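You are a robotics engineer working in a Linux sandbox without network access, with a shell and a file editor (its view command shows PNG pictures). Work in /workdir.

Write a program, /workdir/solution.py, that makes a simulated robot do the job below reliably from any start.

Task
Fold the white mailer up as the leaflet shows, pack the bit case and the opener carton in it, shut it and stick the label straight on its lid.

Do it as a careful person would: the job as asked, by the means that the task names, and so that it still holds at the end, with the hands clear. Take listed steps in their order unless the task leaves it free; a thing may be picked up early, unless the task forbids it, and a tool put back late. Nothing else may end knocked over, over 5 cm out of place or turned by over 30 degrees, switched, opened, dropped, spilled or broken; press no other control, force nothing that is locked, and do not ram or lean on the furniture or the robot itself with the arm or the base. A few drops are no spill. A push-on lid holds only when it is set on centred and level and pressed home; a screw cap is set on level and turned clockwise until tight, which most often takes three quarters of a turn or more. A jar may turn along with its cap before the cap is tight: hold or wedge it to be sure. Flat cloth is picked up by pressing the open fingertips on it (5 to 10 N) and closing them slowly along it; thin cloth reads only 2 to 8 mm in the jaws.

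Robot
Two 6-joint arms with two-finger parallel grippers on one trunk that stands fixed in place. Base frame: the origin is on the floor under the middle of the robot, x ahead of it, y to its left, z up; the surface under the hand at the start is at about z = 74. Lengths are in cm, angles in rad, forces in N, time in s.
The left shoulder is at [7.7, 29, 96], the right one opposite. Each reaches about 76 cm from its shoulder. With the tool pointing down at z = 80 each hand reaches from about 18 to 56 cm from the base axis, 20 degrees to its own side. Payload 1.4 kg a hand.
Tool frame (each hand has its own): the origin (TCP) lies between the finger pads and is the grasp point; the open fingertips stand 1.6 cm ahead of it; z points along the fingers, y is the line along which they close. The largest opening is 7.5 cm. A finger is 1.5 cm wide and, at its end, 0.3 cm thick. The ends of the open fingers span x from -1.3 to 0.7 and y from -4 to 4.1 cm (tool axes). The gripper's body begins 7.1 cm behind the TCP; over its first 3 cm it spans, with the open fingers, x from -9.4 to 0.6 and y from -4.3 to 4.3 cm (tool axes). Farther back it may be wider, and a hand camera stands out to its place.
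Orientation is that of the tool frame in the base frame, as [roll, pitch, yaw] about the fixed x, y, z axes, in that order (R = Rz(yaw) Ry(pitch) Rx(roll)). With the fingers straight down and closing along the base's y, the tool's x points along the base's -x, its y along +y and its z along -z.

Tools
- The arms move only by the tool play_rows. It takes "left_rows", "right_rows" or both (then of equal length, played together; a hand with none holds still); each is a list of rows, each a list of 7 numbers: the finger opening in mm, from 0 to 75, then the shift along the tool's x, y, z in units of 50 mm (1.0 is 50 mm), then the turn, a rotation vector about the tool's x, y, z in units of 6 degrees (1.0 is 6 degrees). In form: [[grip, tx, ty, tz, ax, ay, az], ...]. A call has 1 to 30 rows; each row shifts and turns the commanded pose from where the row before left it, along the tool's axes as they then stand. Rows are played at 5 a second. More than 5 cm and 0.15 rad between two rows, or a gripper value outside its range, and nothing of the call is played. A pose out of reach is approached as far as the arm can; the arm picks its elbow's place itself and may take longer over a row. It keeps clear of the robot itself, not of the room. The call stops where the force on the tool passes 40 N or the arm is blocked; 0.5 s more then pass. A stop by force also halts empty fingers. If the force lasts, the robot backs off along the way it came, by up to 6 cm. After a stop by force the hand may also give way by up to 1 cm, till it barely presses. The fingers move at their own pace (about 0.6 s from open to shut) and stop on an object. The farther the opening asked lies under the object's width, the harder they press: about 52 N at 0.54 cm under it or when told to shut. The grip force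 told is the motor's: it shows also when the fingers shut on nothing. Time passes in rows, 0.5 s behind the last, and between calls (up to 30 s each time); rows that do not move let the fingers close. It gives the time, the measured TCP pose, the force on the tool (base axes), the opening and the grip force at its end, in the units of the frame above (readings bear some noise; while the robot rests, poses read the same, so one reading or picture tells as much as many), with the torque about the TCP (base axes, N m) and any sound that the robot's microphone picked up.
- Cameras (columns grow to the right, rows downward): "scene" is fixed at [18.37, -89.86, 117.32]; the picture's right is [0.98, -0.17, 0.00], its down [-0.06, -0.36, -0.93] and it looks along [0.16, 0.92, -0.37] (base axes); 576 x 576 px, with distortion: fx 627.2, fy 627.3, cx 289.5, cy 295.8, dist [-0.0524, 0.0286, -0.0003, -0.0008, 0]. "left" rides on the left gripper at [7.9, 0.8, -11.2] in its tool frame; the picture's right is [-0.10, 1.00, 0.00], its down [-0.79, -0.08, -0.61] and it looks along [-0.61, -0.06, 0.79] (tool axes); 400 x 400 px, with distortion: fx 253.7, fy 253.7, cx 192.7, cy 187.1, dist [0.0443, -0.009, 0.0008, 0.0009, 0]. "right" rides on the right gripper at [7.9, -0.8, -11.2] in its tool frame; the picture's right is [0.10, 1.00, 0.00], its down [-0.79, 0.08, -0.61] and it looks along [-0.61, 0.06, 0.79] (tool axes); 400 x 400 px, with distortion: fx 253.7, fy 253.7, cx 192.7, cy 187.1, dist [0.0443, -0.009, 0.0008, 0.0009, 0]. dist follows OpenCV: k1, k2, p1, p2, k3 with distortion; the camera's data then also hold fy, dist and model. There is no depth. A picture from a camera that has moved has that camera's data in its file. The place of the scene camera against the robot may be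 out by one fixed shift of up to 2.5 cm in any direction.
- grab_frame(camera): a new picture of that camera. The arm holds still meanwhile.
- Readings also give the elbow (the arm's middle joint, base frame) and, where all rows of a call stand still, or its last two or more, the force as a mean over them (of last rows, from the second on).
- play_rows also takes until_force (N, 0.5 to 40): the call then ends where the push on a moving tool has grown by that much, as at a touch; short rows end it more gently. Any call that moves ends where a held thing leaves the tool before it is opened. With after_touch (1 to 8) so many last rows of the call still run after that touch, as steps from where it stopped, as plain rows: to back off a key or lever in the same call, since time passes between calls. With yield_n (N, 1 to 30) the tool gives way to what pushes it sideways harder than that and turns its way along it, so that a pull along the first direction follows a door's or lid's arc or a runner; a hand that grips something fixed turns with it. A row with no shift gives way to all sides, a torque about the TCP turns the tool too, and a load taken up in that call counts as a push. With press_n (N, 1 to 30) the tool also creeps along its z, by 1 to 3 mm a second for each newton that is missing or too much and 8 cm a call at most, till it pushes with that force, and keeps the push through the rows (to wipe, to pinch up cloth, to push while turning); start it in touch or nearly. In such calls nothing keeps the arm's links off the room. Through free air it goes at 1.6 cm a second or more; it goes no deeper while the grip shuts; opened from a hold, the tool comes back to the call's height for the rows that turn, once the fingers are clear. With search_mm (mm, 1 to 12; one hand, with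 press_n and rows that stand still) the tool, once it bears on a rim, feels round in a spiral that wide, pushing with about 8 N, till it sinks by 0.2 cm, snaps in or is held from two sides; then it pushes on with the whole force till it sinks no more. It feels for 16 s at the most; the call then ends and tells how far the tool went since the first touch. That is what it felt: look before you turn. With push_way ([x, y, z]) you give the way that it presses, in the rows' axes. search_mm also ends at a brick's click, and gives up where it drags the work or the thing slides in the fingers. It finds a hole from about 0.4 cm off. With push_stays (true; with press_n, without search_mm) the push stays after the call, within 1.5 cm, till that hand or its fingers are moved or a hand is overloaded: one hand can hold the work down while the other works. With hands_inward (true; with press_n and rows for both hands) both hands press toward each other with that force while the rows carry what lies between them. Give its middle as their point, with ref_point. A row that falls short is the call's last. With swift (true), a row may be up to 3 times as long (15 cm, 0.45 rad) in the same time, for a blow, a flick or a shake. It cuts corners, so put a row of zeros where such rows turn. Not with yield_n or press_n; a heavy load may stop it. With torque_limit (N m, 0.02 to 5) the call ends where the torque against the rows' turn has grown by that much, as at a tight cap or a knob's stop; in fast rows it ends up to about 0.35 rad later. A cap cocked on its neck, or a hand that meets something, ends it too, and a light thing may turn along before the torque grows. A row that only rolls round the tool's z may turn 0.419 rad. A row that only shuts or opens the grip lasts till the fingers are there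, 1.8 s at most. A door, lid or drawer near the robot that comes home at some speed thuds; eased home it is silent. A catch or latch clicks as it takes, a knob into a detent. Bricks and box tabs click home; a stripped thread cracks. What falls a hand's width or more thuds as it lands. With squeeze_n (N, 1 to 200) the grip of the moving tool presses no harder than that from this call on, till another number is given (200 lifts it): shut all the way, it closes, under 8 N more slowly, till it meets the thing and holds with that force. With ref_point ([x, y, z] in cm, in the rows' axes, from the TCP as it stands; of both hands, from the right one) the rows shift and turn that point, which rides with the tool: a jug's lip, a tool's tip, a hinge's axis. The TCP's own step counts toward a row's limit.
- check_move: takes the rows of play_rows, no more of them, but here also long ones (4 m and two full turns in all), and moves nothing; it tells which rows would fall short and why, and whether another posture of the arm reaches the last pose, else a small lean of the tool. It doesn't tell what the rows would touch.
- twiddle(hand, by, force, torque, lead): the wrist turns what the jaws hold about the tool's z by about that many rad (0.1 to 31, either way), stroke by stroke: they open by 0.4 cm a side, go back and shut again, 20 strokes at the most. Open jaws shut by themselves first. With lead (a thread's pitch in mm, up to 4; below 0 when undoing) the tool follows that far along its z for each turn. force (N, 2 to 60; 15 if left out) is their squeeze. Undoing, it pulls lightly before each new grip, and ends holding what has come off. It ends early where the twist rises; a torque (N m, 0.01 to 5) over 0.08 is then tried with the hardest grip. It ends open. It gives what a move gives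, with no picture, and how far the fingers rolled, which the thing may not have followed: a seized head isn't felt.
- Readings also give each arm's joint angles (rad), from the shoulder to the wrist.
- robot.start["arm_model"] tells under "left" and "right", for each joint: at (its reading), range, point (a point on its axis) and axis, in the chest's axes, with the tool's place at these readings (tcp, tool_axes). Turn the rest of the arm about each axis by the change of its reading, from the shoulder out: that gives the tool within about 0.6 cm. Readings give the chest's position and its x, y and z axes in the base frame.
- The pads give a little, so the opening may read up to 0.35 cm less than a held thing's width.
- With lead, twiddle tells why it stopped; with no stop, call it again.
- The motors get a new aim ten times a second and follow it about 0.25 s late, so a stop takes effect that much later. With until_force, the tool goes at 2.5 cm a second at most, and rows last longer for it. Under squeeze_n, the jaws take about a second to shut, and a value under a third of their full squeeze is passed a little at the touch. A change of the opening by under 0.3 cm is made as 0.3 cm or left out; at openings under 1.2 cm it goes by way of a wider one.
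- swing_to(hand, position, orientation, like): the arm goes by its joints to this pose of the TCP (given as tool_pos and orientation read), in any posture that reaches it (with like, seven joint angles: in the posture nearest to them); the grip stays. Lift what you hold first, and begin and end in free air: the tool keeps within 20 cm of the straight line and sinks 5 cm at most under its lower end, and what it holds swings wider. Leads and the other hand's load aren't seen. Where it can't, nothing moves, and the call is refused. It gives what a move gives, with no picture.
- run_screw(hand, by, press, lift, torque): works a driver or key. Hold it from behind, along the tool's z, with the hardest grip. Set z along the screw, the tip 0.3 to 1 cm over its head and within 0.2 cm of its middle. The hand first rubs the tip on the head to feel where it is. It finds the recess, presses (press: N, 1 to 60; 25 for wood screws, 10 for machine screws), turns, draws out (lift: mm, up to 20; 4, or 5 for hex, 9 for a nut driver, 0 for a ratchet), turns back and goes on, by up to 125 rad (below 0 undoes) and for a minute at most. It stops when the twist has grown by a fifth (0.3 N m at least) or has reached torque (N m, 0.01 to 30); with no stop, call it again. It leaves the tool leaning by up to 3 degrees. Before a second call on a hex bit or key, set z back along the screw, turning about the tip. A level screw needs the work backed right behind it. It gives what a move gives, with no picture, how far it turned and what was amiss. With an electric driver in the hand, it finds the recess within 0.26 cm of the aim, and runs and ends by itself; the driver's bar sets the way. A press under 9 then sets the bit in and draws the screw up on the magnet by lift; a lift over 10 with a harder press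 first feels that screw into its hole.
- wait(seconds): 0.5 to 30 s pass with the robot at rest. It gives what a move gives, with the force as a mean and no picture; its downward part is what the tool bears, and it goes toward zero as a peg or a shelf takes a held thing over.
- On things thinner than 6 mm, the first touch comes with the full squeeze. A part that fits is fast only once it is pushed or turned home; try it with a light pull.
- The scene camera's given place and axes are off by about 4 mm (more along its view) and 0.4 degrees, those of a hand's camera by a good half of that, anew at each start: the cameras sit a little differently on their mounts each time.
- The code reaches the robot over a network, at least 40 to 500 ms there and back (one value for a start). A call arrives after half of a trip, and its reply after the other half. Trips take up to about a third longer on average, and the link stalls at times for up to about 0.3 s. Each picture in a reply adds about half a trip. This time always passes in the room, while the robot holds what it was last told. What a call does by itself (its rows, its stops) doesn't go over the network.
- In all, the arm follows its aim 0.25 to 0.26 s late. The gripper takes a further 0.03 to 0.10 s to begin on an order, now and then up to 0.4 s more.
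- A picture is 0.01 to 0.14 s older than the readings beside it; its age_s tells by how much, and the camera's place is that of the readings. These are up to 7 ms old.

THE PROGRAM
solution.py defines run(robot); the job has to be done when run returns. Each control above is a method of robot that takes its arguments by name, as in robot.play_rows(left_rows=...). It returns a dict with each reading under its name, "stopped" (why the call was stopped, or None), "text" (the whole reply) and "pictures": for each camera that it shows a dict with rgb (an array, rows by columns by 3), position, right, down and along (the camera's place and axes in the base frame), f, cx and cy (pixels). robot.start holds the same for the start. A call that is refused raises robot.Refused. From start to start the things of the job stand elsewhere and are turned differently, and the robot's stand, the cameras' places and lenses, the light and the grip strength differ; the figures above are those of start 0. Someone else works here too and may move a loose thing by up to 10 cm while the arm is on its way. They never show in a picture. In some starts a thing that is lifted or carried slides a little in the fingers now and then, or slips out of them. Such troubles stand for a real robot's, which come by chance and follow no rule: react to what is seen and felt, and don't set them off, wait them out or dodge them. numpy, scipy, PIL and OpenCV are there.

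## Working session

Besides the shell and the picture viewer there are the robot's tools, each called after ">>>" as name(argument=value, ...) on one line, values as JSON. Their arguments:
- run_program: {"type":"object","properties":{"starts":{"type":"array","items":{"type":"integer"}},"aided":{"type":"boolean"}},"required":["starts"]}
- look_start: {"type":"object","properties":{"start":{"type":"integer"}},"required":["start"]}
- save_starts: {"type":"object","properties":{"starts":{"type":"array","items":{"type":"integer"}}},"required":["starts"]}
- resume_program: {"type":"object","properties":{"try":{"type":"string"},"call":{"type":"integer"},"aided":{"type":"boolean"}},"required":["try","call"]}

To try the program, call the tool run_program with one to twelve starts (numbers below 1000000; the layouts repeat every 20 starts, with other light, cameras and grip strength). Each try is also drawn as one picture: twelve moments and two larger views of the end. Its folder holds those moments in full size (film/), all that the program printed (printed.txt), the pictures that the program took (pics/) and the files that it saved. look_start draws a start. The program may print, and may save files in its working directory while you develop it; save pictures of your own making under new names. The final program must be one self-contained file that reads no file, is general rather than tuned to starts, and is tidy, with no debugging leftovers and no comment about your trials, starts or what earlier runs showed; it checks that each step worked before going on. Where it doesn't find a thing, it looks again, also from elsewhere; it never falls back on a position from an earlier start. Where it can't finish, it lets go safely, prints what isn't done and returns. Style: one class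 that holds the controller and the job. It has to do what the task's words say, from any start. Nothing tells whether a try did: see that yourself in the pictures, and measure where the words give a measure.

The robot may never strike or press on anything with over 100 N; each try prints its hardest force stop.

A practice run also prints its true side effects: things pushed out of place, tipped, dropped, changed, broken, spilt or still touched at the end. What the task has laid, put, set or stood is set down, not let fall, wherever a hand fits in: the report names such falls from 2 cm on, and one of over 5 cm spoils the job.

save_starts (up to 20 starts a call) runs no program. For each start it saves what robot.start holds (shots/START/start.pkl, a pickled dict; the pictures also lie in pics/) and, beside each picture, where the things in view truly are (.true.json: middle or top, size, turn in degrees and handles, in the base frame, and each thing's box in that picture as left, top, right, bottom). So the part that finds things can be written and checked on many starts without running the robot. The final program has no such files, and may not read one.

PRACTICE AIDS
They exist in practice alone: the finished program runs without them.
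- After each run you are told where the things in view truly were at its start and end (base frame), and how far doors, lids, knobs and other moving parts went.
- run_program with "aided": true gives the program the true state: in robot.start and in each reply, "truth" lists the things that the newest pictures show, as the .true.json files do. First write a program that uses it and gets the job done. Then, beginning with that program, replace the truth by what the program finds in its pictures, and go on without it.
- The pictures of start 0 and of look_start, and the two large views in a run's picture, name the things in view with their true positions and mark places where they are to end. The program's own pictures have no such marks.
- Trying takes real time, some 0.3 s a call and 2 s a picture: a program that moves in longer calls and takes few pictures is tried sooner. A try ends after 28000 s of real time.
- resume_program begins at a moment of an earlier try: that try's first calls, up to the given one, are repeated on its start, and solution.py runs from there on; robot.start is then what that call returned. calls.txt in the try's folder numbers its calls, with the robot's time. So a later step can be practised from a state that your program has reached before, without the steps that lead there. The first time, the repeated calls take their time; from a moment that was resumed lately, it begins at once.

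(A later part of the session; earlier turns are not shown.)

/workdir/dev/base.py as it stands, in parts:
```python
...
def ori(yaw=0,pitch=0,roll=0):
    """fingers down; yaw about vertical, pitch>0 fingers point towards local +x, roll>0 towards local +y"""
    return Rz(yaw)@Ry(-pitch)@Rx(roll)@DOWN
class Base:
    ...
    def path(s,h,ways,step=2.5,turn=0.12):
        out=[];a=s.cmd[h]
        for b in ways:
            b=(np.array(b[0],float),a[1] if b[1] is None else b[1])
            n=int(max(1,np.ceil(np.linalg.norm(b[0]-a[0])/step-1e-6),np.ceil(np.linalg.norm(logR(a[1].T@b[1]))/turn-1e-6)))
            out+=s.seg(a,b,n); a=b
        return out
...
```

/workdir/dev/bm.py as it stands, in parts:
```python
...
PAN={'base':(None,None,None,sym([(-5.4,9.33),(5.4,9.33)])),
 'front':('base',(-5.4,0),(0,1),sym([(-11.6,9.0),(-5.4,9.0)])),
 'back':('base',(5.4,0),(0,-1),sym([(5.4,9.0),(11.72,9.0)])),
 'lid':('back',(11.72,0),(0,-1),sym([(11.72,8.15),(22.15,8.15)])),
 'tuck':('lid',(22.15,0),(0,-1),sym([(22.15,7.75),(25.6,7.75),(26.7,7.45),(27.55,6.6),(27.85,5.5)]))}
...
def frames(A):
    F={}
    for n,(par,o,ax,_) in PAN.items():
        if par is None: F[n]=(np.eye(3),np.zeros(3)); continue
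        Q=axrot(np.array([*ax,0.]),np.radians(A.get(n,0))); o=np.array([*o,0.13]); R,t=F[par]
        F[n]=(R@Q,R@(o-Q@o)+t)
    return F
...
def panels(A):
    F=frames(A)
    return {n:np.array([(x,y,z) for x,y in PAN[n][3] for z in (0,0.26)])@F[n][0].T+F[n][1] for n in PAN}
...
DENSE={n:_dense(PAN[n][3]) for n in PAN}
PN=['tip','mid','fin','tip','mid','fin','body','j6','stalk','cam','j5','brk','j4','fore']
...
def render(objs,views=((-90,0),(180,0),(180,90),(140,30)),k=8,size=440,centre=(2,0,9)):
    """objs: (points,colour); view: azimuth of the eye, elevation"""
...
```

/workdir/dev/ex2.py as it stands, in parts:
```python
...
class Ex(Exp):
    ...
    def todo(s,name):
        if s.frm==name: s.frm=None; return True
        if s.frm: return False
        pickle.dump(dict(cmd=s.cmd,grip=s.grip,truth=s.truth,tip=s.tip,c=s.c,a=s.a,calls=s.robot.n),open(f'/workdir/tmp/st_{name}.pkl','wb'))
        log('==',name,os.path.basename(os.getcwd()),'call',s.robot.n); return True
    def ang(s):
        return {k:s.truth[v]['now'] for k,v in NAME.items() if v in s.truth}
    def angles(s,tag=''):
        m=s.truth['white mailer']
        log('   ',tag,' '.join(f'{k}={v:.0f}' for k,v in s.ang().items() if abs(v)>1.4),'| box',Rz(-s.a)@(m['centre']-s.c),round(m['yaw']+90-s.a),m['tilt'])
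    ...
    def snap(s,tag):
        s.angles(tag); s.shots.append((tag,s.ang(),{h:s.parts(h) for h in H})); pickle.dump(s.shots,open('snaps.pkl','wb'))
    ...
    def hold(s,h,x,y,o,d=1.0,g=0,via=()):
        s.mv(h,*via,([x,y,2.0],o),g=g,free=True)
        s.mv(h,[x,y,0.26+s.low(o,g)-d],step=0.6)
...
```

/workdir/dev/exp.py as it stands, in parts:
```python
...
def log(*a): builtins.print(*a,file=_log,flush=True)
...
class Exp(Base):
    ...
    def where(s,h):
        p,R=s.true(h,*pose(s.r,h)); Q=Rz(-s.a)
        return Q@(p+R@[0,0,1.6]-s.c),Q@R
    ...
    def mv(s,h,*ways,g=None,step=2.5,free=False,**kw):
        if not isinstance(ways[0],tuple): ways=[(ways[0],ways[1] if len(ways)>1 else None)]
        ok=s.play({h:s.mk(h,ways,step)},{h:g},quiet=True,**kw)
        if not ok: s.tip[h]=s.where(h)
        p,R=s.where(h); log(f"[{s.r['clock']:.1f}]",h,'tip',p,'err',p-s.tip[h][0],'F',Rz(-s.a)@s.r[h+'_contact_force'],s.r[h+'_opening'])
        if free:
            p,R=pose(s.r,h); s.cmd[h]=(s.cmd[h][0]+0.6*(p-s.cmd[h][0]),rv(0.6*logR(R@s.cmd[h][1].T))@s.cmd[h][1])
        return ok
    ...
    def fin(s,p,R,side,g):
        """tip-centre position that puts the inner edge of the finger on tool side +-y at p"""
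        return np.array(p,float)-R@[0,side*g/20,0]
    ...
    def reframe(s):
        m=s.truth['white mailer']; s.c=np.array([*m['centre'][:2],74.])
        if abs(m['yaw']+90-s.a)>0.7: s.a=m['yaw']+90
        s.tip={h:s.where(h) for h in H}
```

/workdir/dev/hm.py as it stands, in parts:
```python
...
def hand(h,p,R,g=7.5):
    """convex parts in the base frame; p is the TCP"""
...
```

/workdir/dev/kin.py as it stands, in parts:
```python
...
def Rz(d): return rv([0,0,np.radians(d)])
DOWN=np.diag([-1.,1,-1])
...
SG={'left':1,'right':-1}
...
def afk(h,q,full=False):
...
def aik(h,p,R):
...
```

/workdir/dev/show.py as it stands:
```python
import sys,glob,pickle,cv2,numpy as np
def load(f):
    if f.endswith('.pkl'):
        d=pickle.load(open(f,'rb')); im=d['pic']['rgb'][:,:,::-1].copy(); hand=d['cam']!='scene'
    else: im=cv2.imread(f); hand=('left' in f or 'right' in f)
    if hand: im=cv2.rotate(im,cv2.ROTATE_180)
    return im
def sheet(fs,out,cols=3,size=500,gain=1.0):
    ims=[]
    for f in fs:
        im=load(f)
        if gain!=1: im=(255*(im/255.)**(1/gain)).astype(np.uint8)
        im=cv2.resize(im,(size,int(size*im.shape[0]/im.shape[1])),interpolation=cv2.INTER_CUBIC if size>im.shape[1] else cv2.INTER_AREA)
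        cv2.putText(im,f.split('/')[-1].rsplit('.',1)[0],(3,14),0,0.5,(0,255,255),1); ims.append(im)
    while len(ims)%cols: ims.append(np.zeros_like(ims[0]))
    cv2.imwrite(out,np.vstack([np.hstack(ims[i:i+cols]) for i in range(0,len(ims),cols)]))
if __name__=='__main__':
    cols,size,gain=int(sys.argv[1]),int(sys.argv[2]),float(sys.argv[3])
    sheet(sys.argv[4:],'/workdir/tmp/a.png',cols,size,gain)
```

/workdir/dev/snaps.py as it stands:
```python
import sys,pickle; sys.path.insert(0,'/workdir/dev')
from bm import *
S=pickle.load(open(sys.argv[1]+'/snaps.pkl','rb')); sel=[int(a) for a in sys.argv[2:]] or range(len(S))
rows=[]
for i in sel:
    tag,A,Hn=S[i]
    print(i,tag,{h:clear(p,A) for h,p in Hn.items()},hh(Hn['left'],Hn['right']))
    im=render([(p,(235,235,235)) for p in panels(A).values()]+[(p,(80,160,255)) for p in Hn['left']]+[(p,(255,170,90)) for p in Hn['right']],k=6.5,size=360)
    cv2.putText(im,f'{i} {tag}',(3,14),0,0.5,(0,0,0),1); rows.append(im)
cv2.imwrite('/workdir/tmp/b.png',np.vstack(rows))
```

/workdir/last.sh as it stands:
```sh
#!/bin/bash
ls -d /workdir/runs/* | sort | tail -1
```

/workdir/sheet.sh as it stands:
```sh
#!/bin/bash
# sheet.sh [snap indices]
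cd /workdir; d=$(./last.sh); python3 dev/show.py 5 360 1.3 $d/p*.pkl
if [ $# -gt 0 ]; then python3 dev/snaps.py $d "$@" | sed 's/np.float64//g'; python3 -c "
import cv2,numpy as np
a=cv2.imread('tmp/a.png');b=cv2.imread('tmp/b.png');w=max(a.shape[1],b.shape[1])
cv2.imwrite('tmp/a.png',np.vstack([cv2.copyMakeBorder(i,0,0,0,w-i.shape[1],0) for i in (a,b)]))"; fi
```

View /workdir/tmp/a.png

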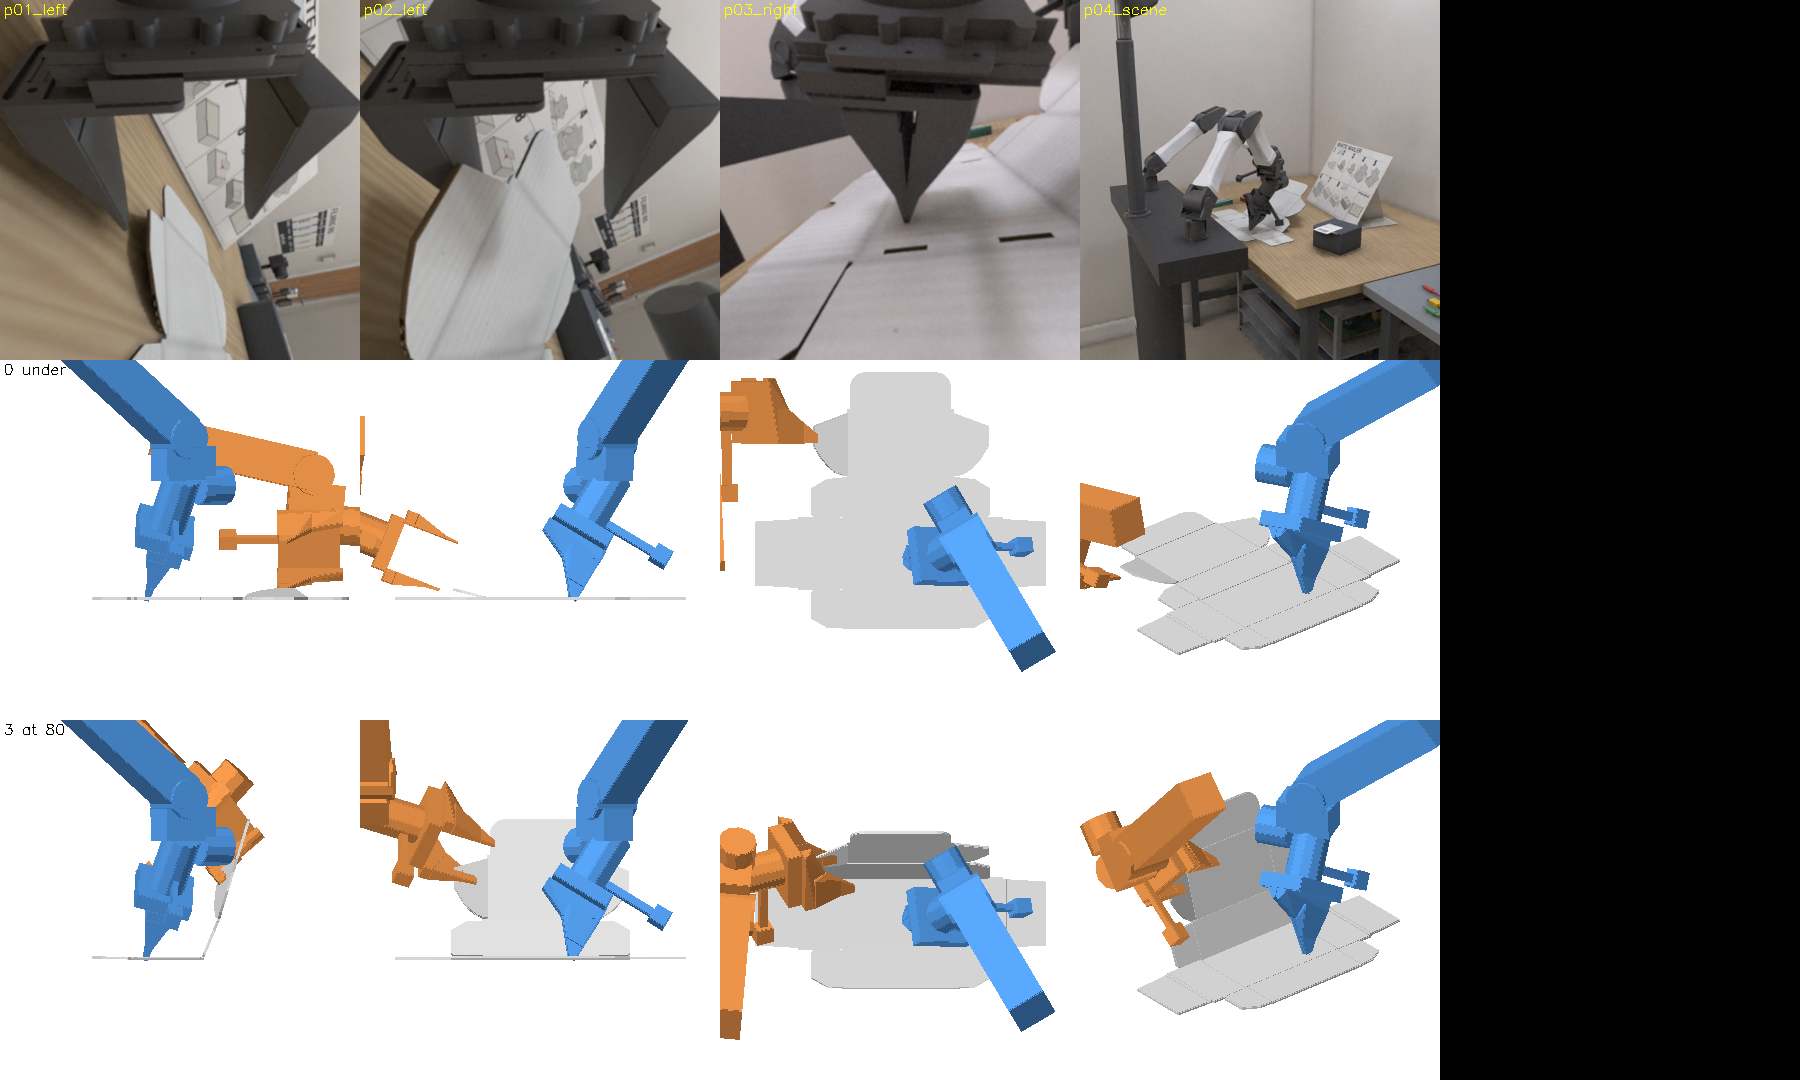

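```bash
cd /workdir; cat > dev/plan.py <<'EOF'
from bm import *
from base import ori
import itertools,functools
np.set_printoptions(suppress=True,precision=1,linewidth=200)
def surf(a,d=1.2):
    Hh=ConvexHull(a); out=[]
    for t in Hh.simplices:
        A,B,C=a[t]; n=int(max(np.linalg.norm(B-A),np.linalg.norm(C-A),np.linalg.norm(C-B))/d)+1
        out+=[A+(B-A)*i/n+(C-A)*j/n for i in range(n+1) for j in range(n+1-i)]
    out=np.array(out); _,k=np.unique(np.round(out/d*1.3),axis=0,return_index=True)
    return np.vstack([a,out[k]])
def eqs(a): return np.unique(ConvexHull(a).equations.round(4),axis=0)
@functools.lru_cache(None)
def local(h,g):
    R=DOWN; p=np.array([30,20.*SG[h],85]); P=hand(h,p,R,g/10); q=aik(h,p,R)[0]; Fr=fr(h,q,p,R)
    L=[(a-Fr[k][1])@Fr[k][0] for a,k in zip(P,KK)]
    return [eqs(a) for a in L],[surf(a) for a in L]
KK=[0]*10+[1,1,1,2]
def fr(h,q,p,R):
    _,_,P,A=afk(h,q,True); s=SG[h]
    d=P[3]-P[2]; d/=np.linalg.norm(d)
    return [(R,p),(np.c_[A[4]*s,A[3],np.cross(A[4]*s,A[3])],P[4]),(np.c_[d,A[3],np.cross(d,A[3])],P[2])]
class Hand:
    def __init__(s,h,tip,o,g,box):
        Q=Rz(box[2]); s.c=np.array([box[0],box[1],74.]); s.Q=Q; R=Q@o; p=s.c+Q@np.array(tip,float)-R@[0,0,1.6]
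        s.q,s.m=aik(h,p,R); s.E,s.S=local(h,g); s.F=[(Q.T@a,Q.T@(b-s.c)) for a,b in fr(h,s.q,p,R)]
        s.P=[a@s.F[k][0].T+s.F[k][1] for a,k in zip(s.S,KK)]
    def dist(s,X,skip=()):
        Y=[(X-t)@R for R,t in s.F]
        return min(((Y[k]@e[:,:3].T+e[:,3]).max(1).min(),PN[i]) for i,(e,k) in enumerate(zip(s.E,KK)) if i not in skip)
    def world(s,feeder=None):
        B=np.vstack([s.P[i] for i in range(6,14)]); W=np.vstack(s.P[:13])@s.Q.T+s.c
        out=[(np.maximum(16-0+0*W[:,0],0).max()*0+np.maximum(W[:,0]-16,W[:,2]-86.5).min()+0.8,'plate'),(B[:,2].min(),'table')]
        A=np.vstack(s.P)
        if feeder is not None: out.append((np.maximum(np.maximum(A[:,1]-feeder[1],feeder[0]-A[:,0]),A[:,2]-7.5).min(),'feeder'))
        return min(out)
def cloud(A,skip=()):
    F=frames(A); return np.vstack([DENSE[n][::2]@F[n][0].T+F[n][1] for n in PAN if n not in skip])
BOXES=[(35,-9,0),(35,4,0)]
def rate(h,cases,o,g=0,boxes=BOXES,feeder=None,cap=9):
    """cases: (tip,A,touched panels,other hand (h,tip,o,g) or None)"""
    out=[]
    for box in boxes:
        for tip,A,touch,oth in cases:
            a=Hand(h,tip,o,g,box); out.append((a.m*10,'reach'))
            if a.m<0: return out[-1]
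            out.append(a.world(feeder))
            if out[-1][0]<cap-9: return out[-1]
            key=(tuple(A.items()),touch)
            if key not in CL: CL[key]=(cloud(A,touch),cloud(A,[n for n in PAN if n not in touch]) if touch else None)
            X,T=CL[key]; d=a.dist(X[X[:,2]>0.3]) if (X[:,2]>0.3).any() else (9,''); out.append((d[0]-0.13,'box-'+d[1]))
            if T is not None: d=a.dist(T,(0,1,3,4)); out.append((d[0]+0.5,'own-'+d[1]))
            if oth:
                k=(oth[0],tuple(oth[1]),oth[2].tobytes(),oth[3],box)
                if k not in CL: CL[k]=np.vstack(Hand(*oth,box).P)
                d=a.dist(CL[k]); out.append((d[0]-1,'hand-'+d[1]))
    return min(out)
CL={}
def search(h,cases,Y=range(-150,151,30),P=range(-30,46,15),Rr=range(-60,61,15),n=6,**kw):
    res=[]
    for y,p,r in itertools.product(Y,P,Rr):
        res.append((*rate(h,cases,ori(y,p,r),**kw),(y,p,r)))
    res.sort(key=lambda t:-t[0])
    print('  '.join(f'{t[2]} {t[0]:.1f} {t[1]};' for t in res[:n])); return res
def draw(items,f='/workdir/tmp/a.png',box=(35,-3,0)):
    rows=[]
    for A,hs in items:
        ob=[(p,(235,235,235)) for p in panels(A).values()]
        for h,tip,o,g in hs:
            Q=Rz(box[2]); c=np.array([box[0],box[1],74.]); R=Q@o
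            ob+=[((a-c)@Q,(80,160,255) if h=='left' else (255,170,90)) for a in hand(h,c+Q@np.array(tip,float)-R@[0,0,1.6],R,g/10)]
        rows.append(render(ob,k=6,size=340))
    cv2.imwrite(f,np.vstack(rows))
L,R='left','right'
EOF
cat > tmp/p1.py <<'EOF'
import sys; sys.path.insert(0,'/workdir/dev')
from plan import *
import time; t=time.time()
# front wall: lifter left
o=ori(-90,0,8)
for y in (3.5,6):
  print('lifter y',y,rate(L,[((-12.2+1.75,y,0.35),{'back':37},('front',),None)],o,35))
  for tip in ((3,y-2,0.3),(3,y-5,0.3),(4,y,0.3)):
    print(tip,end=' ')
    search(R,[(tip,{'back':37,'front':0},('base',),(L,(-10.4,y,0.35),o,35)),(tip,{'back':37,'front':112},('base',),(L,(-2,y,4.5),o,35))],Y=range(-60,151,30),Rr=range(-45,61,15),n=4)
print(time.time()-t)
for tip in ((0,-12,0.3),(-3,-12,0.3),(-2,-7,0.3),(0,-14.5,.3)):
    print(tip,end=' ')
    search(R,[(tip,{'back':115,'lid':6,'front':86},('base','Router'),None)],Y=range(-60,151,30),Rr=range(-45,61,15),n=5,feeder=(-1,-26))
EOF
python3 tmp/p1.py
```

```text
lifter y 3.5 (np.float64(3.5748605039465344), 'plate')
(3, 1.5, 0.3) (30, 30, 45) -0.0 box-cam;  (-60, 30, 60) -0.1 reach;  (-30, 15, 60) -0.1 box-stalk;  (-60, 45, 15) -0.1 reach;
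(3, -1.5, 0.3) (30, 30, 45) 0.8 box-cam;  (60, 15, 30) 0.6 hand-fore;  (60, 30, 30) 0.4 hand-fore;  (60, 45, 30) 0.3 table;
(4, 3.5, 0.3) (90, -30, 0) -0.0 reach;  (150, 45, -30) -0.1 reach;  (-60, 45, 15) -0.2 reach;  (0, 0, -30) -0.2 reach;
lifter y 6 (np.float64(3.5748605039465344), 'plate')
(3, 4, 0.3) (30, 30, 45) -0.0 box-cam;  (150, 30, -15) -0.0 reach;  (60, -15, 15) -0.1 reach;  (-60, 45, 0) -0.1 reach;
(3, 1, 0.3) (60, 15, 30) 0.7 hand-fore;  (60, 30, 30) 0.6 hand-fore;  (60, 45, 30) 0.3 table;  (0, 0, 30) 0.2 box-body;
(4, 6, 0.3) (30, 0, -45) -0.1 reach;  (150, -30, -45) -0.2 reach;  (-60, 45, 0) -0.2 reach;  (0, 45, -45) -0.3 reach;
21.29965305328369
(0, -12, 0.3) (0, 30, 45) 1.1 box-body;  (-30, 15, 45) 0.9 feeder;  (-60, -15, 45) 0.9 feeder;  (0, 15, 45) 0.8 box-tip;  (-30, -15, 30) 0.8 feeder;
(-3, -12, 0.3) (0, 0, 45) 1.3 box-body;  (0, 15, 45) 0.8 box-mid;  (-30, -15, 30) 0.8 feeder;  (-60, -30, 15) 0.6 feeder;  (-60, -30, -15) 0.6 box-cam;
(-2, -7, 0.3) (-60, -30, 30) 0.0 box-fin;  (60, 30, 60) -0.0 reach;  (60, -15, 45) -0.0 reach;  (90, -30, 30) -0.0 reach;  (120, -30, -30) -0.1 plate;
(0, -14.5, 0.3) (0, -15, 30) 1.4 box-tip;  (0, 0, 30) 1.3 box-body;  (0, 30, 30) 1.2 box-body;  (0, 15, 30) 1.2 box-body;  (30, 30, 30) 1.2 box-body;
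```

```bash
cd /workdir; cat > tmp/p1.py <<'EOF'
import sys; sys.path.insert(0,'/workdir/dev')
from plan import *
o=ori(-90,0,8); o2=ori(-90,0,25)
for y in (3.2,):
  print(rate(L,[((-2.3,y,5),{'back':37,'front':112},('front',),None)],o2,30))
  for tip in ((2.5,0,0.3),(2.5,-2,0.3),(2.5,-4,0.3)):
    print(tip,end=' ')
    search(R,[(tip,{'back':37,'front':0},('base',),(L,(-10.6,y,0.35),o,30)),(tip,{'back':37,'front':112},('base',),(L,(-2.3,y,5),o2,30))],Y=range(-45,121,15),P=range(-20,41,10),Rr=range(-20,51,10),n=6)
EOF
time python3 tmp/p1.py
```

```text
(np.float64(4.025039271293393), 'own-fin')
(2.5, 0, 0.3) (60, 20, 30) 1.5 box-body;  (75, 30, 20) 1.5 hand-body;  (75, 40, 20) 1.4 box-body;  (45, 20, 30) 1.4 box-body;  (60, 30, 30) 1.4 box-body;  (60, 40, 30) 1.2 box-body;
(2.5, -2, 0.3) (60, 20, 20) 1.9 hand-body;  (60, 30, 20) 1.9 hand-body;  (75, 20, 20) 1.8 hand-body;  (75, 30, 20) 1.7 box-body;  (60, 10, 20) 1.6 box-body;  (90, 20, 20) 1.5 hand-body;
(2.5, -4, 0.3) (60, 30, 20) 2.1 box-tip;  (75, 20, 20) 2.0 box-body;  (75, 10, 20) 2.0 hand-fore;  (60, 20, 20) 2.0 box-tip;  (45, 30, 30) 1.8 box-tip;  (75, 30, 20) 1.7 box-body;
real	0m28.005s
user	0m27.086s
sys	0m1.120s
```

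```bash
cd /workdir; cat > solution.py <<'EOF'
import sys; sys.path.insert(0,'/workdir/dev')
from ex2 import *
rad=np.radians
def run(robot):
    b=Ex(robot,11,'front'); L,R=H
    if b.todo('front'):
        b.d(L,[2,9,0]); b.d(L,[-8,0,6],free=True); b.d(R,[0,0,4]); b.reframe()
        b.hold(R,2.5,-1,ori(60,25,25),d=1.5,via=[([2.5,-3,6],ori(60,25,25))])
        o=ori(-90,0,8); g=30; Y=3.4
        F=lambda p,o=o:b.fin(p,o,-1,g)
        b.mv(L,([-6,14,14],ori(-45,0,-10)),(F([-12.2,Y,5]),o),(F([-12.2,Y,1.2]),o),g=g,free=True)
        b.mv(L,F([-12.2,Y,-0.7]),step=0.5); z=b.where(L)[0][2]-F([0,0,0])[2]+0.12; log('z',z)
        b.mv(L,(F([-12.2,Y,z]),None),(F([-10.1,Y,z]),None),step=0.5); b.snap('pushed')
        def at(a):
            r=4.7+0.3*min(1,a/40); o=ori(-90,0,8+17*np.clip((a-45)/50,0,1)); a=rad(a)
            return F([-5.4-r*np.cos(a),Y,z+(r+max(0,0.8-a)*1.2)*np.sin(a)],o),o
        b.mv(L,*[at(a) for a in (1.5,3,4.5,6,8,14,20,28,36,44)],step=1.2); b.snap('44')
        a0=44
        for a in (70,90,105,118):
            b.mv(L,*[at(x) for x in np.linspace(a0,a,4)],step=1.2); b.snap(f'at {a}'); a0=a
            if a>80: a0=a-40; b.mv(L,*[at(x) for x in np.linspace(a,a0,4)],step=1.2); b.angles('   rel')
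        b.d(L,[-1,0,6],free=True); b.angles('done'); b.pic(L)
    b.todo('back')
    b.pic('scene')
EOF
```

```text
(no output)
```

>>> resume_program(try="019_start11", call=23, aided=true)

```text
start 11: the program ran to its end; ended at 79 s after 19 calls; force stops 0; side effects: swap box is still touched; picture: runs/020_start11/film.png
truly, at the start (base frame, cm): white mailer middle [37.8, 2.7, 74.1], turned -87.0 degrees; bit case middle [37.4, 34.9, 74.9], turned -164.0 degrees; white mailer inside top [38.2, 2.7, 74.3], turned -87.0 degrees; opener carton middle [54.1, 35.6, 74.9], turned -175.0 degrees; label middle [50.2, -30.5, 81.5], turned -74.0 degrees; white mailer left inner wall middle [36.9, 22.1, 74.1], turned to 0.0 degrees (shut 90.0, open 0.0); white mailer left wall top middle [37.0, 18.6, 74.1], turned to 0.0 degrees (shut 90.0, open 0.0); white mailer left outer wall middle [37.2, 15.1, 74.1], turned to -0.0 degrees (shut 90.0, open 0.0); white mailer left front ear middle [28.8, 13.6, 74.1], turned to -0.0 degrees (shut 90.0, open 0.0); white mailer left back ear middle [45.6, 14.4, 74.1], turned to 0.0 degrees (shut 90.0, open 0.0); white mailer left lid wing middle [54.2, 14.0, 74.1], turned to 0.0 degrees (shut 90.0, open 0.0); white mailer front wall middle [29.3, 2.3, 74.1], turned to 0.0 degrees (shut 90.0, open 0.0); white mailer back wall middle [46.3, 3.1, 74.1], turned to -0.0 degrees (shut 90.0, open 0.0); label feeder middle [54.3, -29.3, 77.7], turned -74.0 degrees; white mailer right inner wall middle [38.7, -16.7, 74.1], turned to 0.0 degrees (shut 90.0, open 0.0); white mailer lid middle [54.7, 3.5, 74.1], turned to -0.0 degrees (shut 90.0, open 0.0)
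truly, at the end (base frame, cm): white mailer middle [37.0, 3.4, 74.1], turned -83.0 degrees; bit case middle [37.4, 34.9, 74.9], turned -164.0 degrees; white mailer inside top [37.4, 3.5, 74.3], turned -83.0 degrees; opener carton middle [54.1, 35.6, 74.9], turned -175.0 degrees; label middle [50.2, -30.5, 81.5], turned -74.0 degrees; white mailer back wall middle [45.2, 4.5, 75.6], turned to 27.6 degrees (shut 90.0, open 0.0); white mailer right back ear middle [46.5, -6.8, 75.5], turned to 0.0 degrees (shut 90.0, open 0.0); white mailer right outer wall middle [38.7, -9.0, 74.2], turned to 0.2 degrees (shut 90.0, open 0.0); white mailer front wall middle [28.6, 2.3, 74.2], turned to 0.8 degrees (shut 90.0, open 0.0); white mailer lid middle [52.5, 5.4, 79.6], turned to 0.7 degrees (shut 90.0, open 0.0); white mailer right wall top middle [39.1, -12.4, 74.2], turned to -0.0 degrees (shut 90.0, open 0.0); white mailer left back ear middle [43.6, 15.7, 75.5], turned to 0.0 degrees (shut 90.0, open 0.0); white mailer right front ear middle [30.2, -8.9, 74.2], turned to 0.0 degrees (shut 90.0, open 0.0); white mailer left front ear middle [27.2, 13.6, 74.2], turned to 0.0 degrees (shut 90.0, open 0.0); white mailer left outer wall middle [35.4, 15.8, 74.2], turned to 0.0 degrees (shut 90.0, open 0.0); white mailer right lid wing middle [53.9, -5.0, 79.6], turned to 0.0 degrees (shut 90.0, open 0.0)
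truly, parts that move: white mailer left inner wall turns from 90 (shut) to 0 (open) degrees: 0 at the start, 0 to 0 on the way, -0 at the end; white mailer left wall top turns from 90 (shut) to 0 (open) degrees: 0 at the start, 0 to 0 on the way, -0 at the end; white mailer left outer wall turns from 90 (shut) to 0 (open) degrees: -0 at the start, -0 to -0 on the way, 0 at the end; white mailer left front ear turns from 90 (shut) to 0 (open) degrees: -0 at the start, -0 to -0 on the way, 0 at the end; white mailer left back ear turns from 90 (shut) to 0 (open) degrees: 0 at the start, 0 to 0 on the way, 0 at the end; white mailer left lid wing turns from 90 (shut) to 0 (open) degrees: 0 at the start, 0 to 26.6 on the way, 16.2 at the end; white mailer front wall turns from 90 (shut) to 0 (open) degrees: 0 at the start, 0 to 0.8 on the way, 0.8 at the end; white mailer back wall turns from 90 (shut) to 0 (open) degrees: -0 at the start, -0 to 67.3 on the way, 27.6 at the end
```

```bash
cd /workdir; cat $(./last.sh)/log.txt; ./sheet.sh 1 5
```

```text
[47.5] left tip [16.47 17.15 11.44] err [ 0.09 -0.06  0.29] F [-7.08 -3.46  1.1 ] 7.5
[49.1] left tip [ 8.5  16.98 16.93] err [ 0.12 -0.24 -0.22] F [ 5.78  3.62 -1.4 ] 7.5
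[50.2] right tip [-3.01 -5.    2.83] err [-0.01  0.   -0.39] F [-0.06  0.8  -2.2 ] 0.0
[52.1] right tip [ 2.55 -1.13  2.04] err [ 0.05 -0.13  0.04] F [-5.4  -3.18  1.2 ] 0.0
[53.9] right tip [ 2.58 -0.94  0.02] err [0.08 0.06 0.89] F [ 1.3  -4.42 13.  ] 0.0
[58.8] left tip [-10.84   3.43   1.58] err [-0.12  0.03  0.17] F [-0.48 -0.54  2.5 ] 3.01
[60.4] left tip [-10.77   3.52  -0.33] err [-0.05  0.12  0.16] F [-1.52  1.42  6.9 ] 3.01
z -0.41976493791365344
[62.3] left tip [-9.83  3.5  -0.22] err [-1.22  0.1  -0.01] F [-5.84  0.11  6.  ] 3.04
    pushed back=28 Lwing=16 | box [0.  0.  0.1] 0 0
[65.0] left tip [-7.75  3.4   3.16] err [-0.24 -0.   -0.13] F [ 0.09 -0.11 -1.9 ] 3.01
    44 back=28 Lwing=16 | box [0.  0.  0.1] -1 0
[66.6] left tip [-5.87  3.46  4.56] err [-0.2   0.06 -0.14] F [ 0.97 -2.46 -1.2 ] 3.01
    at 70 back=28 Lwing=16 | box [0.  0.  0.1] -1 0
[68.1] left tip [-4.32  3.5   5.12] err [-0.29  0.1  -0.05] F [ 1.15 -3.29 -1.3 ] 3.01
    at 90 back=28 Lwing=16 | box [0.  0.  0.1] -1 0
[69.9] left tip [-7.02  3.26  3.77] err [ 0.12 -0.14  0.11] F [-0.59 -0.62  1.7 ] 3.01
       rel back=28 Lwing=16 | box [0.  0.  0.1] -1 0
[72.0] left tip [-2.95  3.43  5.07] err [-0.21  0.03  0.02] F [-1.38  2.42  0.5 ] 3.01
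    at 105 back=28 Lwing=16 | box [0.  0.  0.1] -1 0
[73.5] left tip [-5.97  3.34  4.7 ] err [ 0.09 -0.06  0.2 ] F [-1.86  4.    0.3 ] 3.01
       rel back=28 Lwing=16 | box [0.  0.  0.1] -1 0
[75.7] left tip [-1.86  3.44  4.59] err [-0.17  0.04 -0.04] F [-1.7   2.97 -0.2 ] 3.01
    at 118 back=28 Lwing=16 | box [0.  0.  0.1] -1 0
[77.2] left tip [-4.91  3.37  4.94] err [ 0.11 -0.03 -0.03] F [-0.23  1.24 -1.3 ] 3.01
       rel back=28 Lwing=16 | box [0.  0.  0.1] -1 0
[78.5] left tip [-6.07  3.5  10.85] err [-0.05  0.1  -0.12] F [ 1.34  0.22 -2.4 ] 3.01
    done back=28 Lwing=16 | box [0.  0.  0.1] -1 0
== back 020_start11 call 41
1 44 {'left': {}, 'right': {'base': ('tip', (-0.3))}} ((2.8), 'j5', 'fore')
5 at 118 {'left': {}, 'right': {'base': ('tip', (-0.3))}} ((2.9), 'j5', 'fore')
```

```bash
cd /workdir; d=$(./last.sh); ls $d/film; cat $d/calls.txt | cut -c1-100 | tail -22; python3 dev/show.py 3 600 1.3 $d/p01_left.pkl $(ls $d/film/* | sed -n '9p;10p')
```

```text
00_19s.png
01_28s.png
02_34s.png
03_41s.png
04_46s.png
05_52s.png
06_59s.png
07_65s.png
08_72s.png
09_77s.png
10_79s.png
11_79s.png
21 45.4 s play_rows
22 45.6 s grab_frame
23 45.9 s grab_frame
24 47.5 s play_rows
25 49.1 s play_rows
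26 50.2 s play_rows
27 52.1 s play_rows
28 53.9 s play_rows
29 58.8 s play_rows
30 60.4 s play_rows
31 62.3 s play_rows
32 65.0 s play_rows
33 66.6 s play_rows
34 68.1 s play_rows
35 69.9 s play_rows
36 72.0 s play_rows
37 73.5 s play_rows
38 75.7 s play_rows
39 77.2 s play_rows
40 78.5 s play_rows
41 78.8 s grab_frame
42 79.1 s grab_frameTraceback (most recent call last):
  File "/workdir/dev/show.py", line 19, in <module>
    sheet(sys.argv[4:],'/workdir/tmp/a.png',cols,size,gain)
    ~~~~~^^^^^^^^^^^^^^^^^^^^^^^^^^^^^^^^^^^^^^^^^^^^^^^^^^
  File "/workdir/dev/show.py", line 16, in sheet
    cv2.imwrite(out,np.vstack([np.hstack(ims[i:i+cols]) for i in range(0,len(ims),cols)]))
                               ~~~~~~~~~^^^^^^^^^^^^^^^
    return _nx.concatenate(arrs, 1, dtype=dtype, casting=casting)
           ~~~~~~~~~~~~~~~^^^^^^^^^^^^^^^^^^^^^^^^^^^^^^^^^^^^^^^
ValueError: all the input array dimensions except for the concatenation axis must match exactly, but along dimension 0, the array at index 0 has size 600 and the array at index 1 has size 375
```

View /workdir/tmp/a.png

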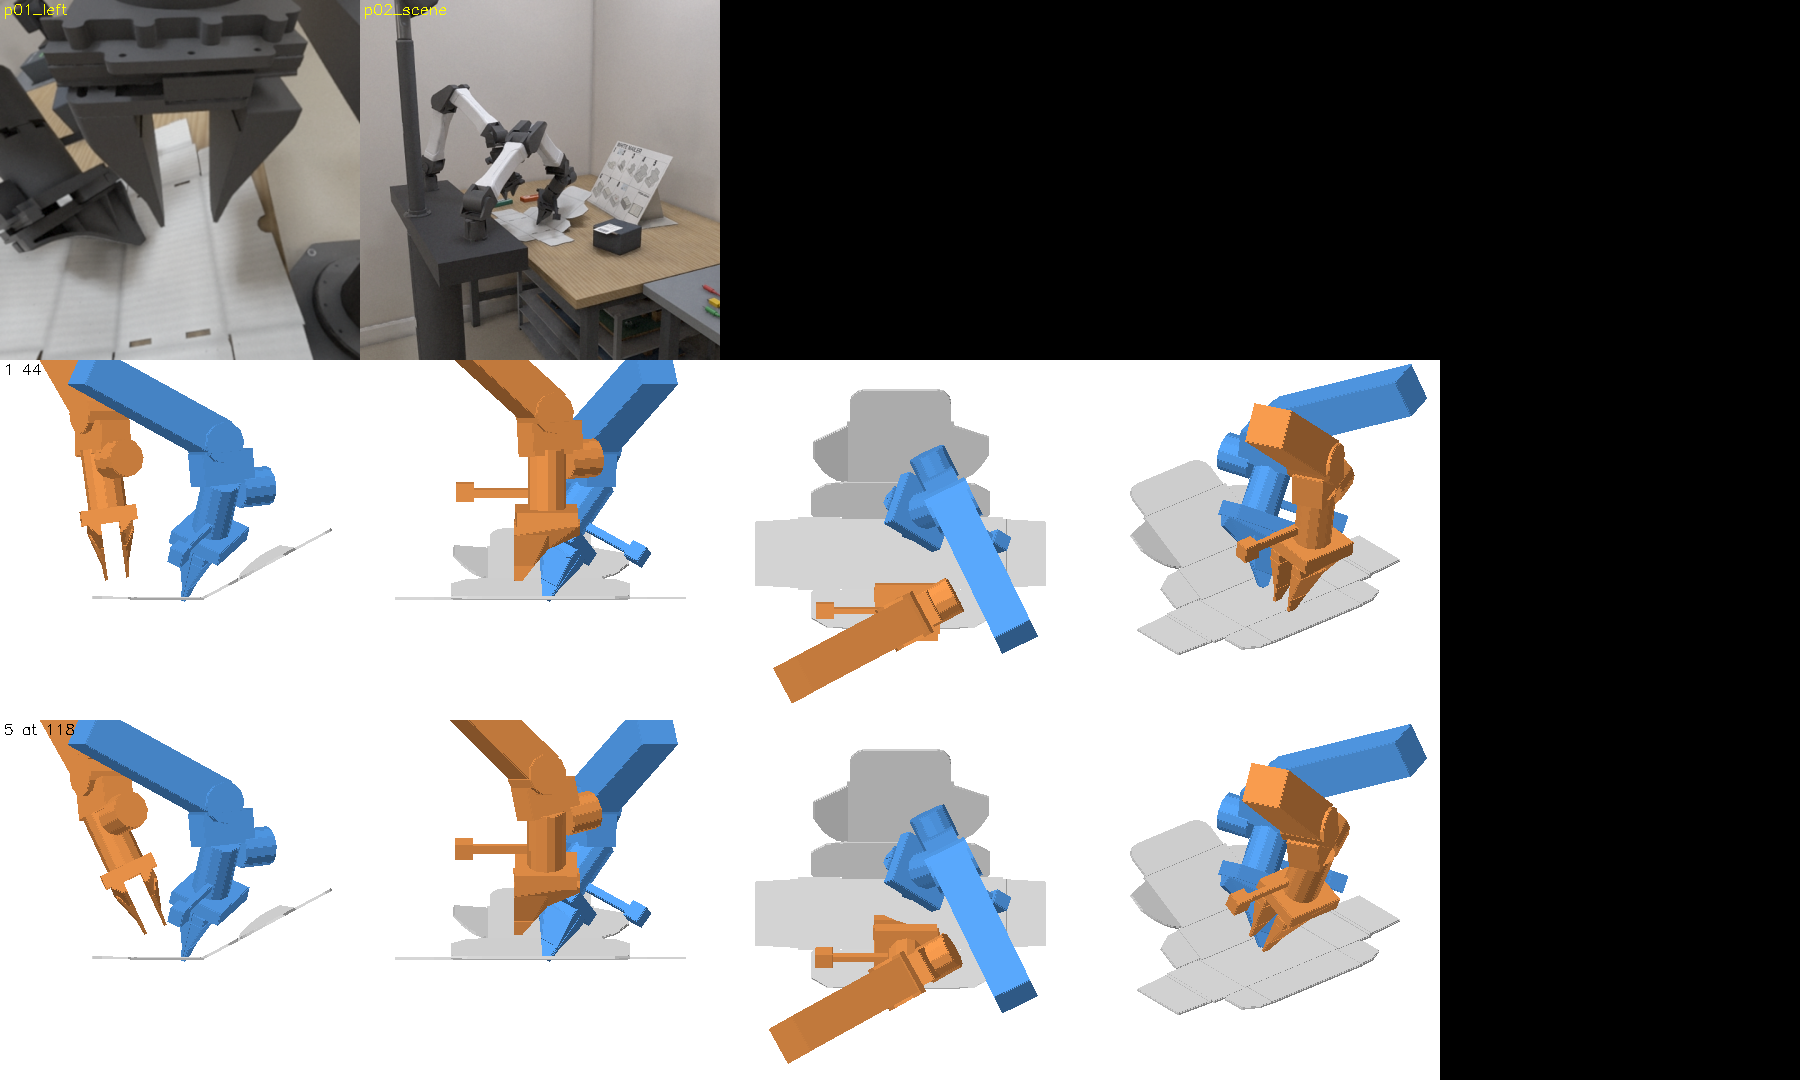

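```bash
cd /workdir; cat > solution.py <<'EOF'
import sys; sys.path.insert(0,'/workdir/dev')
from ex2 import *
rad=np.radians
def run(robot):
    b=Ex(robot,11,'back'); L,R=H; b.todo('back')
    o=ori(-90,0,8); g=30
    F=lambda p,o=o:b.fin(p,o,-1,g)
    for Y in (3.4,-3):
        b.mv(L,(F([-10.5,Y,4]),o),(F([-10.5,Y,1.2]),o),g=g,free=True)
        b.mv(L,F([-10.5,Y,-0.6]),step=0.5); z=b.where(L)[0][2]-F([0,0,0])[2]; log('card z',z)
        b.mv(L,(F([-10.5,Y,0.8]),o),(F([-12.2,Y,0.8]),o),(F([-12.2,Y,z-0.3]),o),step=0.5); b.pic(L)
        b.mv(L,F([-10.1,Y,z-0.2]),step=0.5); b.snap('pushed'); b.pic(L)
        b.mv(L,*[(F([-10.1,Y,z-0.2+0.1*i]),o) for i in range(1,8)]); b.snap('up'); b.pic(L)
        b.mv(L,F([-9.8,Y,z+2]),step=0.4); b.snap('up2'); b.pic(L)
        b.mv(L,F([-13,Y,3])); b.angles('rel')
        if b.ang()['front']>5: break
EOF
sed -i 's/im=cv2.resize(im,(size,int(size\*im.shape\[0\]\/im.shape\[1\]))/im=cv2.resize(im,(size,size)/' dev/show.py
```

```text
(no output)
```

>>> resume_program(try="020_start11", call=41, aided=true)

```text
start 11: the program ran to its end; ended at 107 s after 22 calls; force stops 0; side effects: swap box is still touched; picture: runs/021_start11/film.png
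truly, at the start (base frame, cm): white mailer middle [37.8, 2.7, 74.1], turned -87.0 degrees; bit case middle [37.4, 34.9, 74.9], turned -164.0 degrees; white mailer inside top [38.2, 2.7, 74.3], turned -87.0 degrees; opener carton middle [54.1, 35.6, 74.9], turned -175.0 degrees; label middle [50.2, -30.5, 81.5], turned -74.0 degrees; white mailer left inner wall middle [36.9, 22.1, 74.1], turned to 0.0 degrees (shut 90.0, open 0.0); white mailer left wall top middle [37.0, 18.6, 74.1], turned to 0.0 degrees (shut 90.0, open 0.0); white mailer left outer wall middle [37.2, 15.1, 74.1], turned to -0.0 degrees (shut 90.0, open 0.0); white mailer left front ear middle [28.8, 13.6, 74.1], turned to -0.0 degrees (shut 90.0, open 0.0); white mailer left back ear middle [45.6, 14.4, 74.1], turned to 0.0 degrees (shut 90.0, open 0.0); white mailer left lid wing middle [54.2, 14.0, 74.1], turned to 0.0 degrees (shut 90.0, open 0.0); white mailer front wall middle [29.3, 2.3, 74.1], turned to 0.0 degrees (shut 90.0, open 0.0); white mailer back wall middle [46.3, 3.1, 74.1], turned to -0.0 degrees (shut 90.0, open 0.0); label feeder middle [54.3, -29.3, 77.7], turned -74.0 degrees; white mailer right inner wall middle [38.7, -16.7, 74.1], turned to 0.0 degrees (shut 90.0, open 0.0); white mailer lid middle [54.7, 3.5, 74.1], turned to -0.0 degrees (shut 90.0, open 0.0)
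truly, at the end (base frame, cm): white mailer middle [37.1, 3.5, 74.1], turned -83.0 degrees; bit case middle [37.4, 34.9, 74.9], turned -164.0 degrees; white mailer inside top [37.5, 3.5, 74.3], turned -83.0 degrees; opener carton middle [54.1, 35.6, 74.9], turned -175.0 degrees; label middle [50.2, -30.5, 81.5], turned -74.0 degrees; white mailer back wall middle [45.2, 4.5, 75.6], turned to 27.4 degrees (shut 90.0, open 0.0); white mailer front wall middle [28.6, 2.4, 74.1], turned to -0.0 degrees (shut 90.0, open 0.0); white mailer right front ear middle [30.2, -8.9, 74.2], turned to 0.0 degrees (shut 90.0, open 0.0); white mailer right back ear middle [46.5, -6.8, 75.5], turned to 0.0 degrees (shut 90.0, open 0.0); white mailer right outer wall middle [38.6, -8.9, 74.2], turned to 0.1 degrees (shut 90.0, open 0.0); white mailer lid middle [52.6, 5.5, 79.5], turned to 0.6 degrees (shut 90.0, open 0.0); white mailer right wall top middle [39.1, -12.4, 74.2], turned to -0.0 degrees (shut 90.0, open 0.0); white mailer left back ear middle [43.6, 15.8, 75.5], turned to 0.0 degrees (shut 90.0, open 0.0); white mailer left outer wall middle [35.5, 15.9, 74.1], turned to 0.0 degrees (shut 90.0, open 0.0); white mailer left front ear middle [27.3, 13.7, 74.2], turned to 0.0 degrees (shut 90.0, open 0.0); white mailer right lid wing middle [53.9, -5.0, 79.5], turned to 0.0 degrees (shut 90.0, open 0.0)
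truly, parts that move: white mailer left inner wall turns from 90 (shut) to 0 (open) degrees: 0 at the start, 0 to 0 on the way, 0 at the end; white mailer left wall top turns from 90 (shut) to 0 (open) degrees: 0 at the start, 0 to 0 on the way, -0 at the end; white mailer left outer wall turns from 90 (shut) to 0 (open) degrees: -0 at the start, -0 to -0 on the way, 0 at the end; white mailer left front ear turns from 90 (shut) to 0 (open) degrees: -0 at the start, -0 to -0 on the way, 0 at the end; white mailer left back ear turns from 90 (shut) to 0 (open) degrees: 0 at the start, 0 to 0 on the way, 0 at the end; white mailer left lid wing turns from 90 (shut) to 0 (open) degrees: 0 at the start, 0 to 16.2 on the way, 16.2 at the end; white mailer front wall turns from 90 (shut) to 0 (open) degrees: 0 at the start, 0 to 3 on the way, -0 at the end; white mailer back wall turns from 90 (shut) to 0 (open) degrees: -0 at the start, -0 to 36.5 on the way, 27.4 at the end
```

```bash
cd /workdir; d=$(./last.sh); cat $d/log.txt; python3 - <<EOF
import pickle,glob,cv2,numpy as np
ims=[cv2.resize(cv2.rotate(pickle.load(open(f,'rb'))['pic']['rgb'][:,:,::-1].copy(),cv2.ROTATE_180)[180:330,190:340],None,fx=2.6,fy=2.6,interpolation=cv2.INTER_CUBIC) for f in sorted(glob.glob('$d/p0*.pkl'))]
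cv2.imwrite('tmp/a.png',np.vstack([np.hstack(ims[i:i+4]) for i in range(0,len(ims),4)]))
EOF
```

```text
[80.6] left tip [-8.96  3.36  1.75] err [ 0.05 -0.04  0.34] F [ 0.37 -0.25  1.7 ] 3.01
[82.1] left tip [-9.06  3.52  0.08] err [-0.05  0.12  0.47] F [-1.14  1.98 14.3 ] 2.99
card z -0.12681543064457762
[84.9] left tip [-10.65   3.48  -0.16] err [0.07 0.08 0.05] F [ 1.23 -0.58  4.3 ] 2.99
[86.9] left tip [-9.83  3.65 -0.24] err [-1.21  0.25 -0.12] F [-6.99  1.29  6.1 ] 3.01
    pushed back=28 Lwing=16 | box [0.  0.  0.1] -1 0
[89.4] left tip [-9.8   3.63  0.21] err [-1.18  0.23 -0.37] F [-2.65 -3.06 -3.1 ] 3.04
    up front=3 back=28 Lwing=16 | box [0.  0.  0.1] -1 0
[91.2] left tip [-8.52  3.36  1.7 ] err [-0.2  -0.04 -0.38] F [-0.11 -1.5  -2.1 ] 3.01
    up2 back=27 Lwing=16 | box [0.11 0.09 0.1 ] -1 0
[92.7] left tip [-11.69   3.21   2.92] err [-0.18 -0.19 -0.29] F [ 1.28 -1.69 -0.4 ] 3.01
    rel back=27 Lwing=16 | box [0.11 0.09 0.1 ] -1 0
[94.0] left cmd [28.05 -0.46 77.4 ] err [-0.26  0.18  2.48] rot [-0.3  0.3 -0.1] F [-2.5, 5.2, 1.7] open 3.01 ['left hand out of reach, approached as far as the arm can: row 3 (row 3: the arm would meet the other arm; shor']
[94.0] left tip [-9.29 -2.82  3.86] err [0. 0. 0.] F [-1.75  5.5   1.7 ] 3.01
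[96.5] left tip [-8.98 -2.73  0.12] err [0.03 0.27 0.51] F [-3.38  1.79  6.6 ] 3.01
card z -0.09275881710100826
[99.3] left tip [-10.67  -2.88   0.09] err [0.04 0.12 0.27] F [0.01 0.1  2.  ] 3.01
[101.4] left tip [-8.78 -2.64  0.23] err [-0.17  0.36  0.31] F [-0.97  3.17  2.  ] 3.01
    pushed back=27 Lwing=16 | box [0.11 0.09 0.1 ] -1 0
[103.8] left tip [-8.69 -2.69  0.47] err [-0.08  0.31 -0.15] F [-0.25 -1.08 -3.6 ] 3.01
    up back=27 Lwing=16 | box [0.11 0.09 0.1 ] -1 0
[105.7] left tip [-8.4  -2.67  2.07] err [-0.09  0.33 -0.05] F [-0.51  1.38 -2.6 ] 3.01
    up2 back=27 Lwing=16 | box [0.11 0.09 0.1 ] -1 0
[107.2] left tip [-11.44  -2.74   3.12] err [ 0.07  0.26 -0.09] F [ 1.88 -3.9  -1.6 ] 3.01
    rel back=27 Lwing=16 | box [0.11 0.09 0.1 ] -1 0
```

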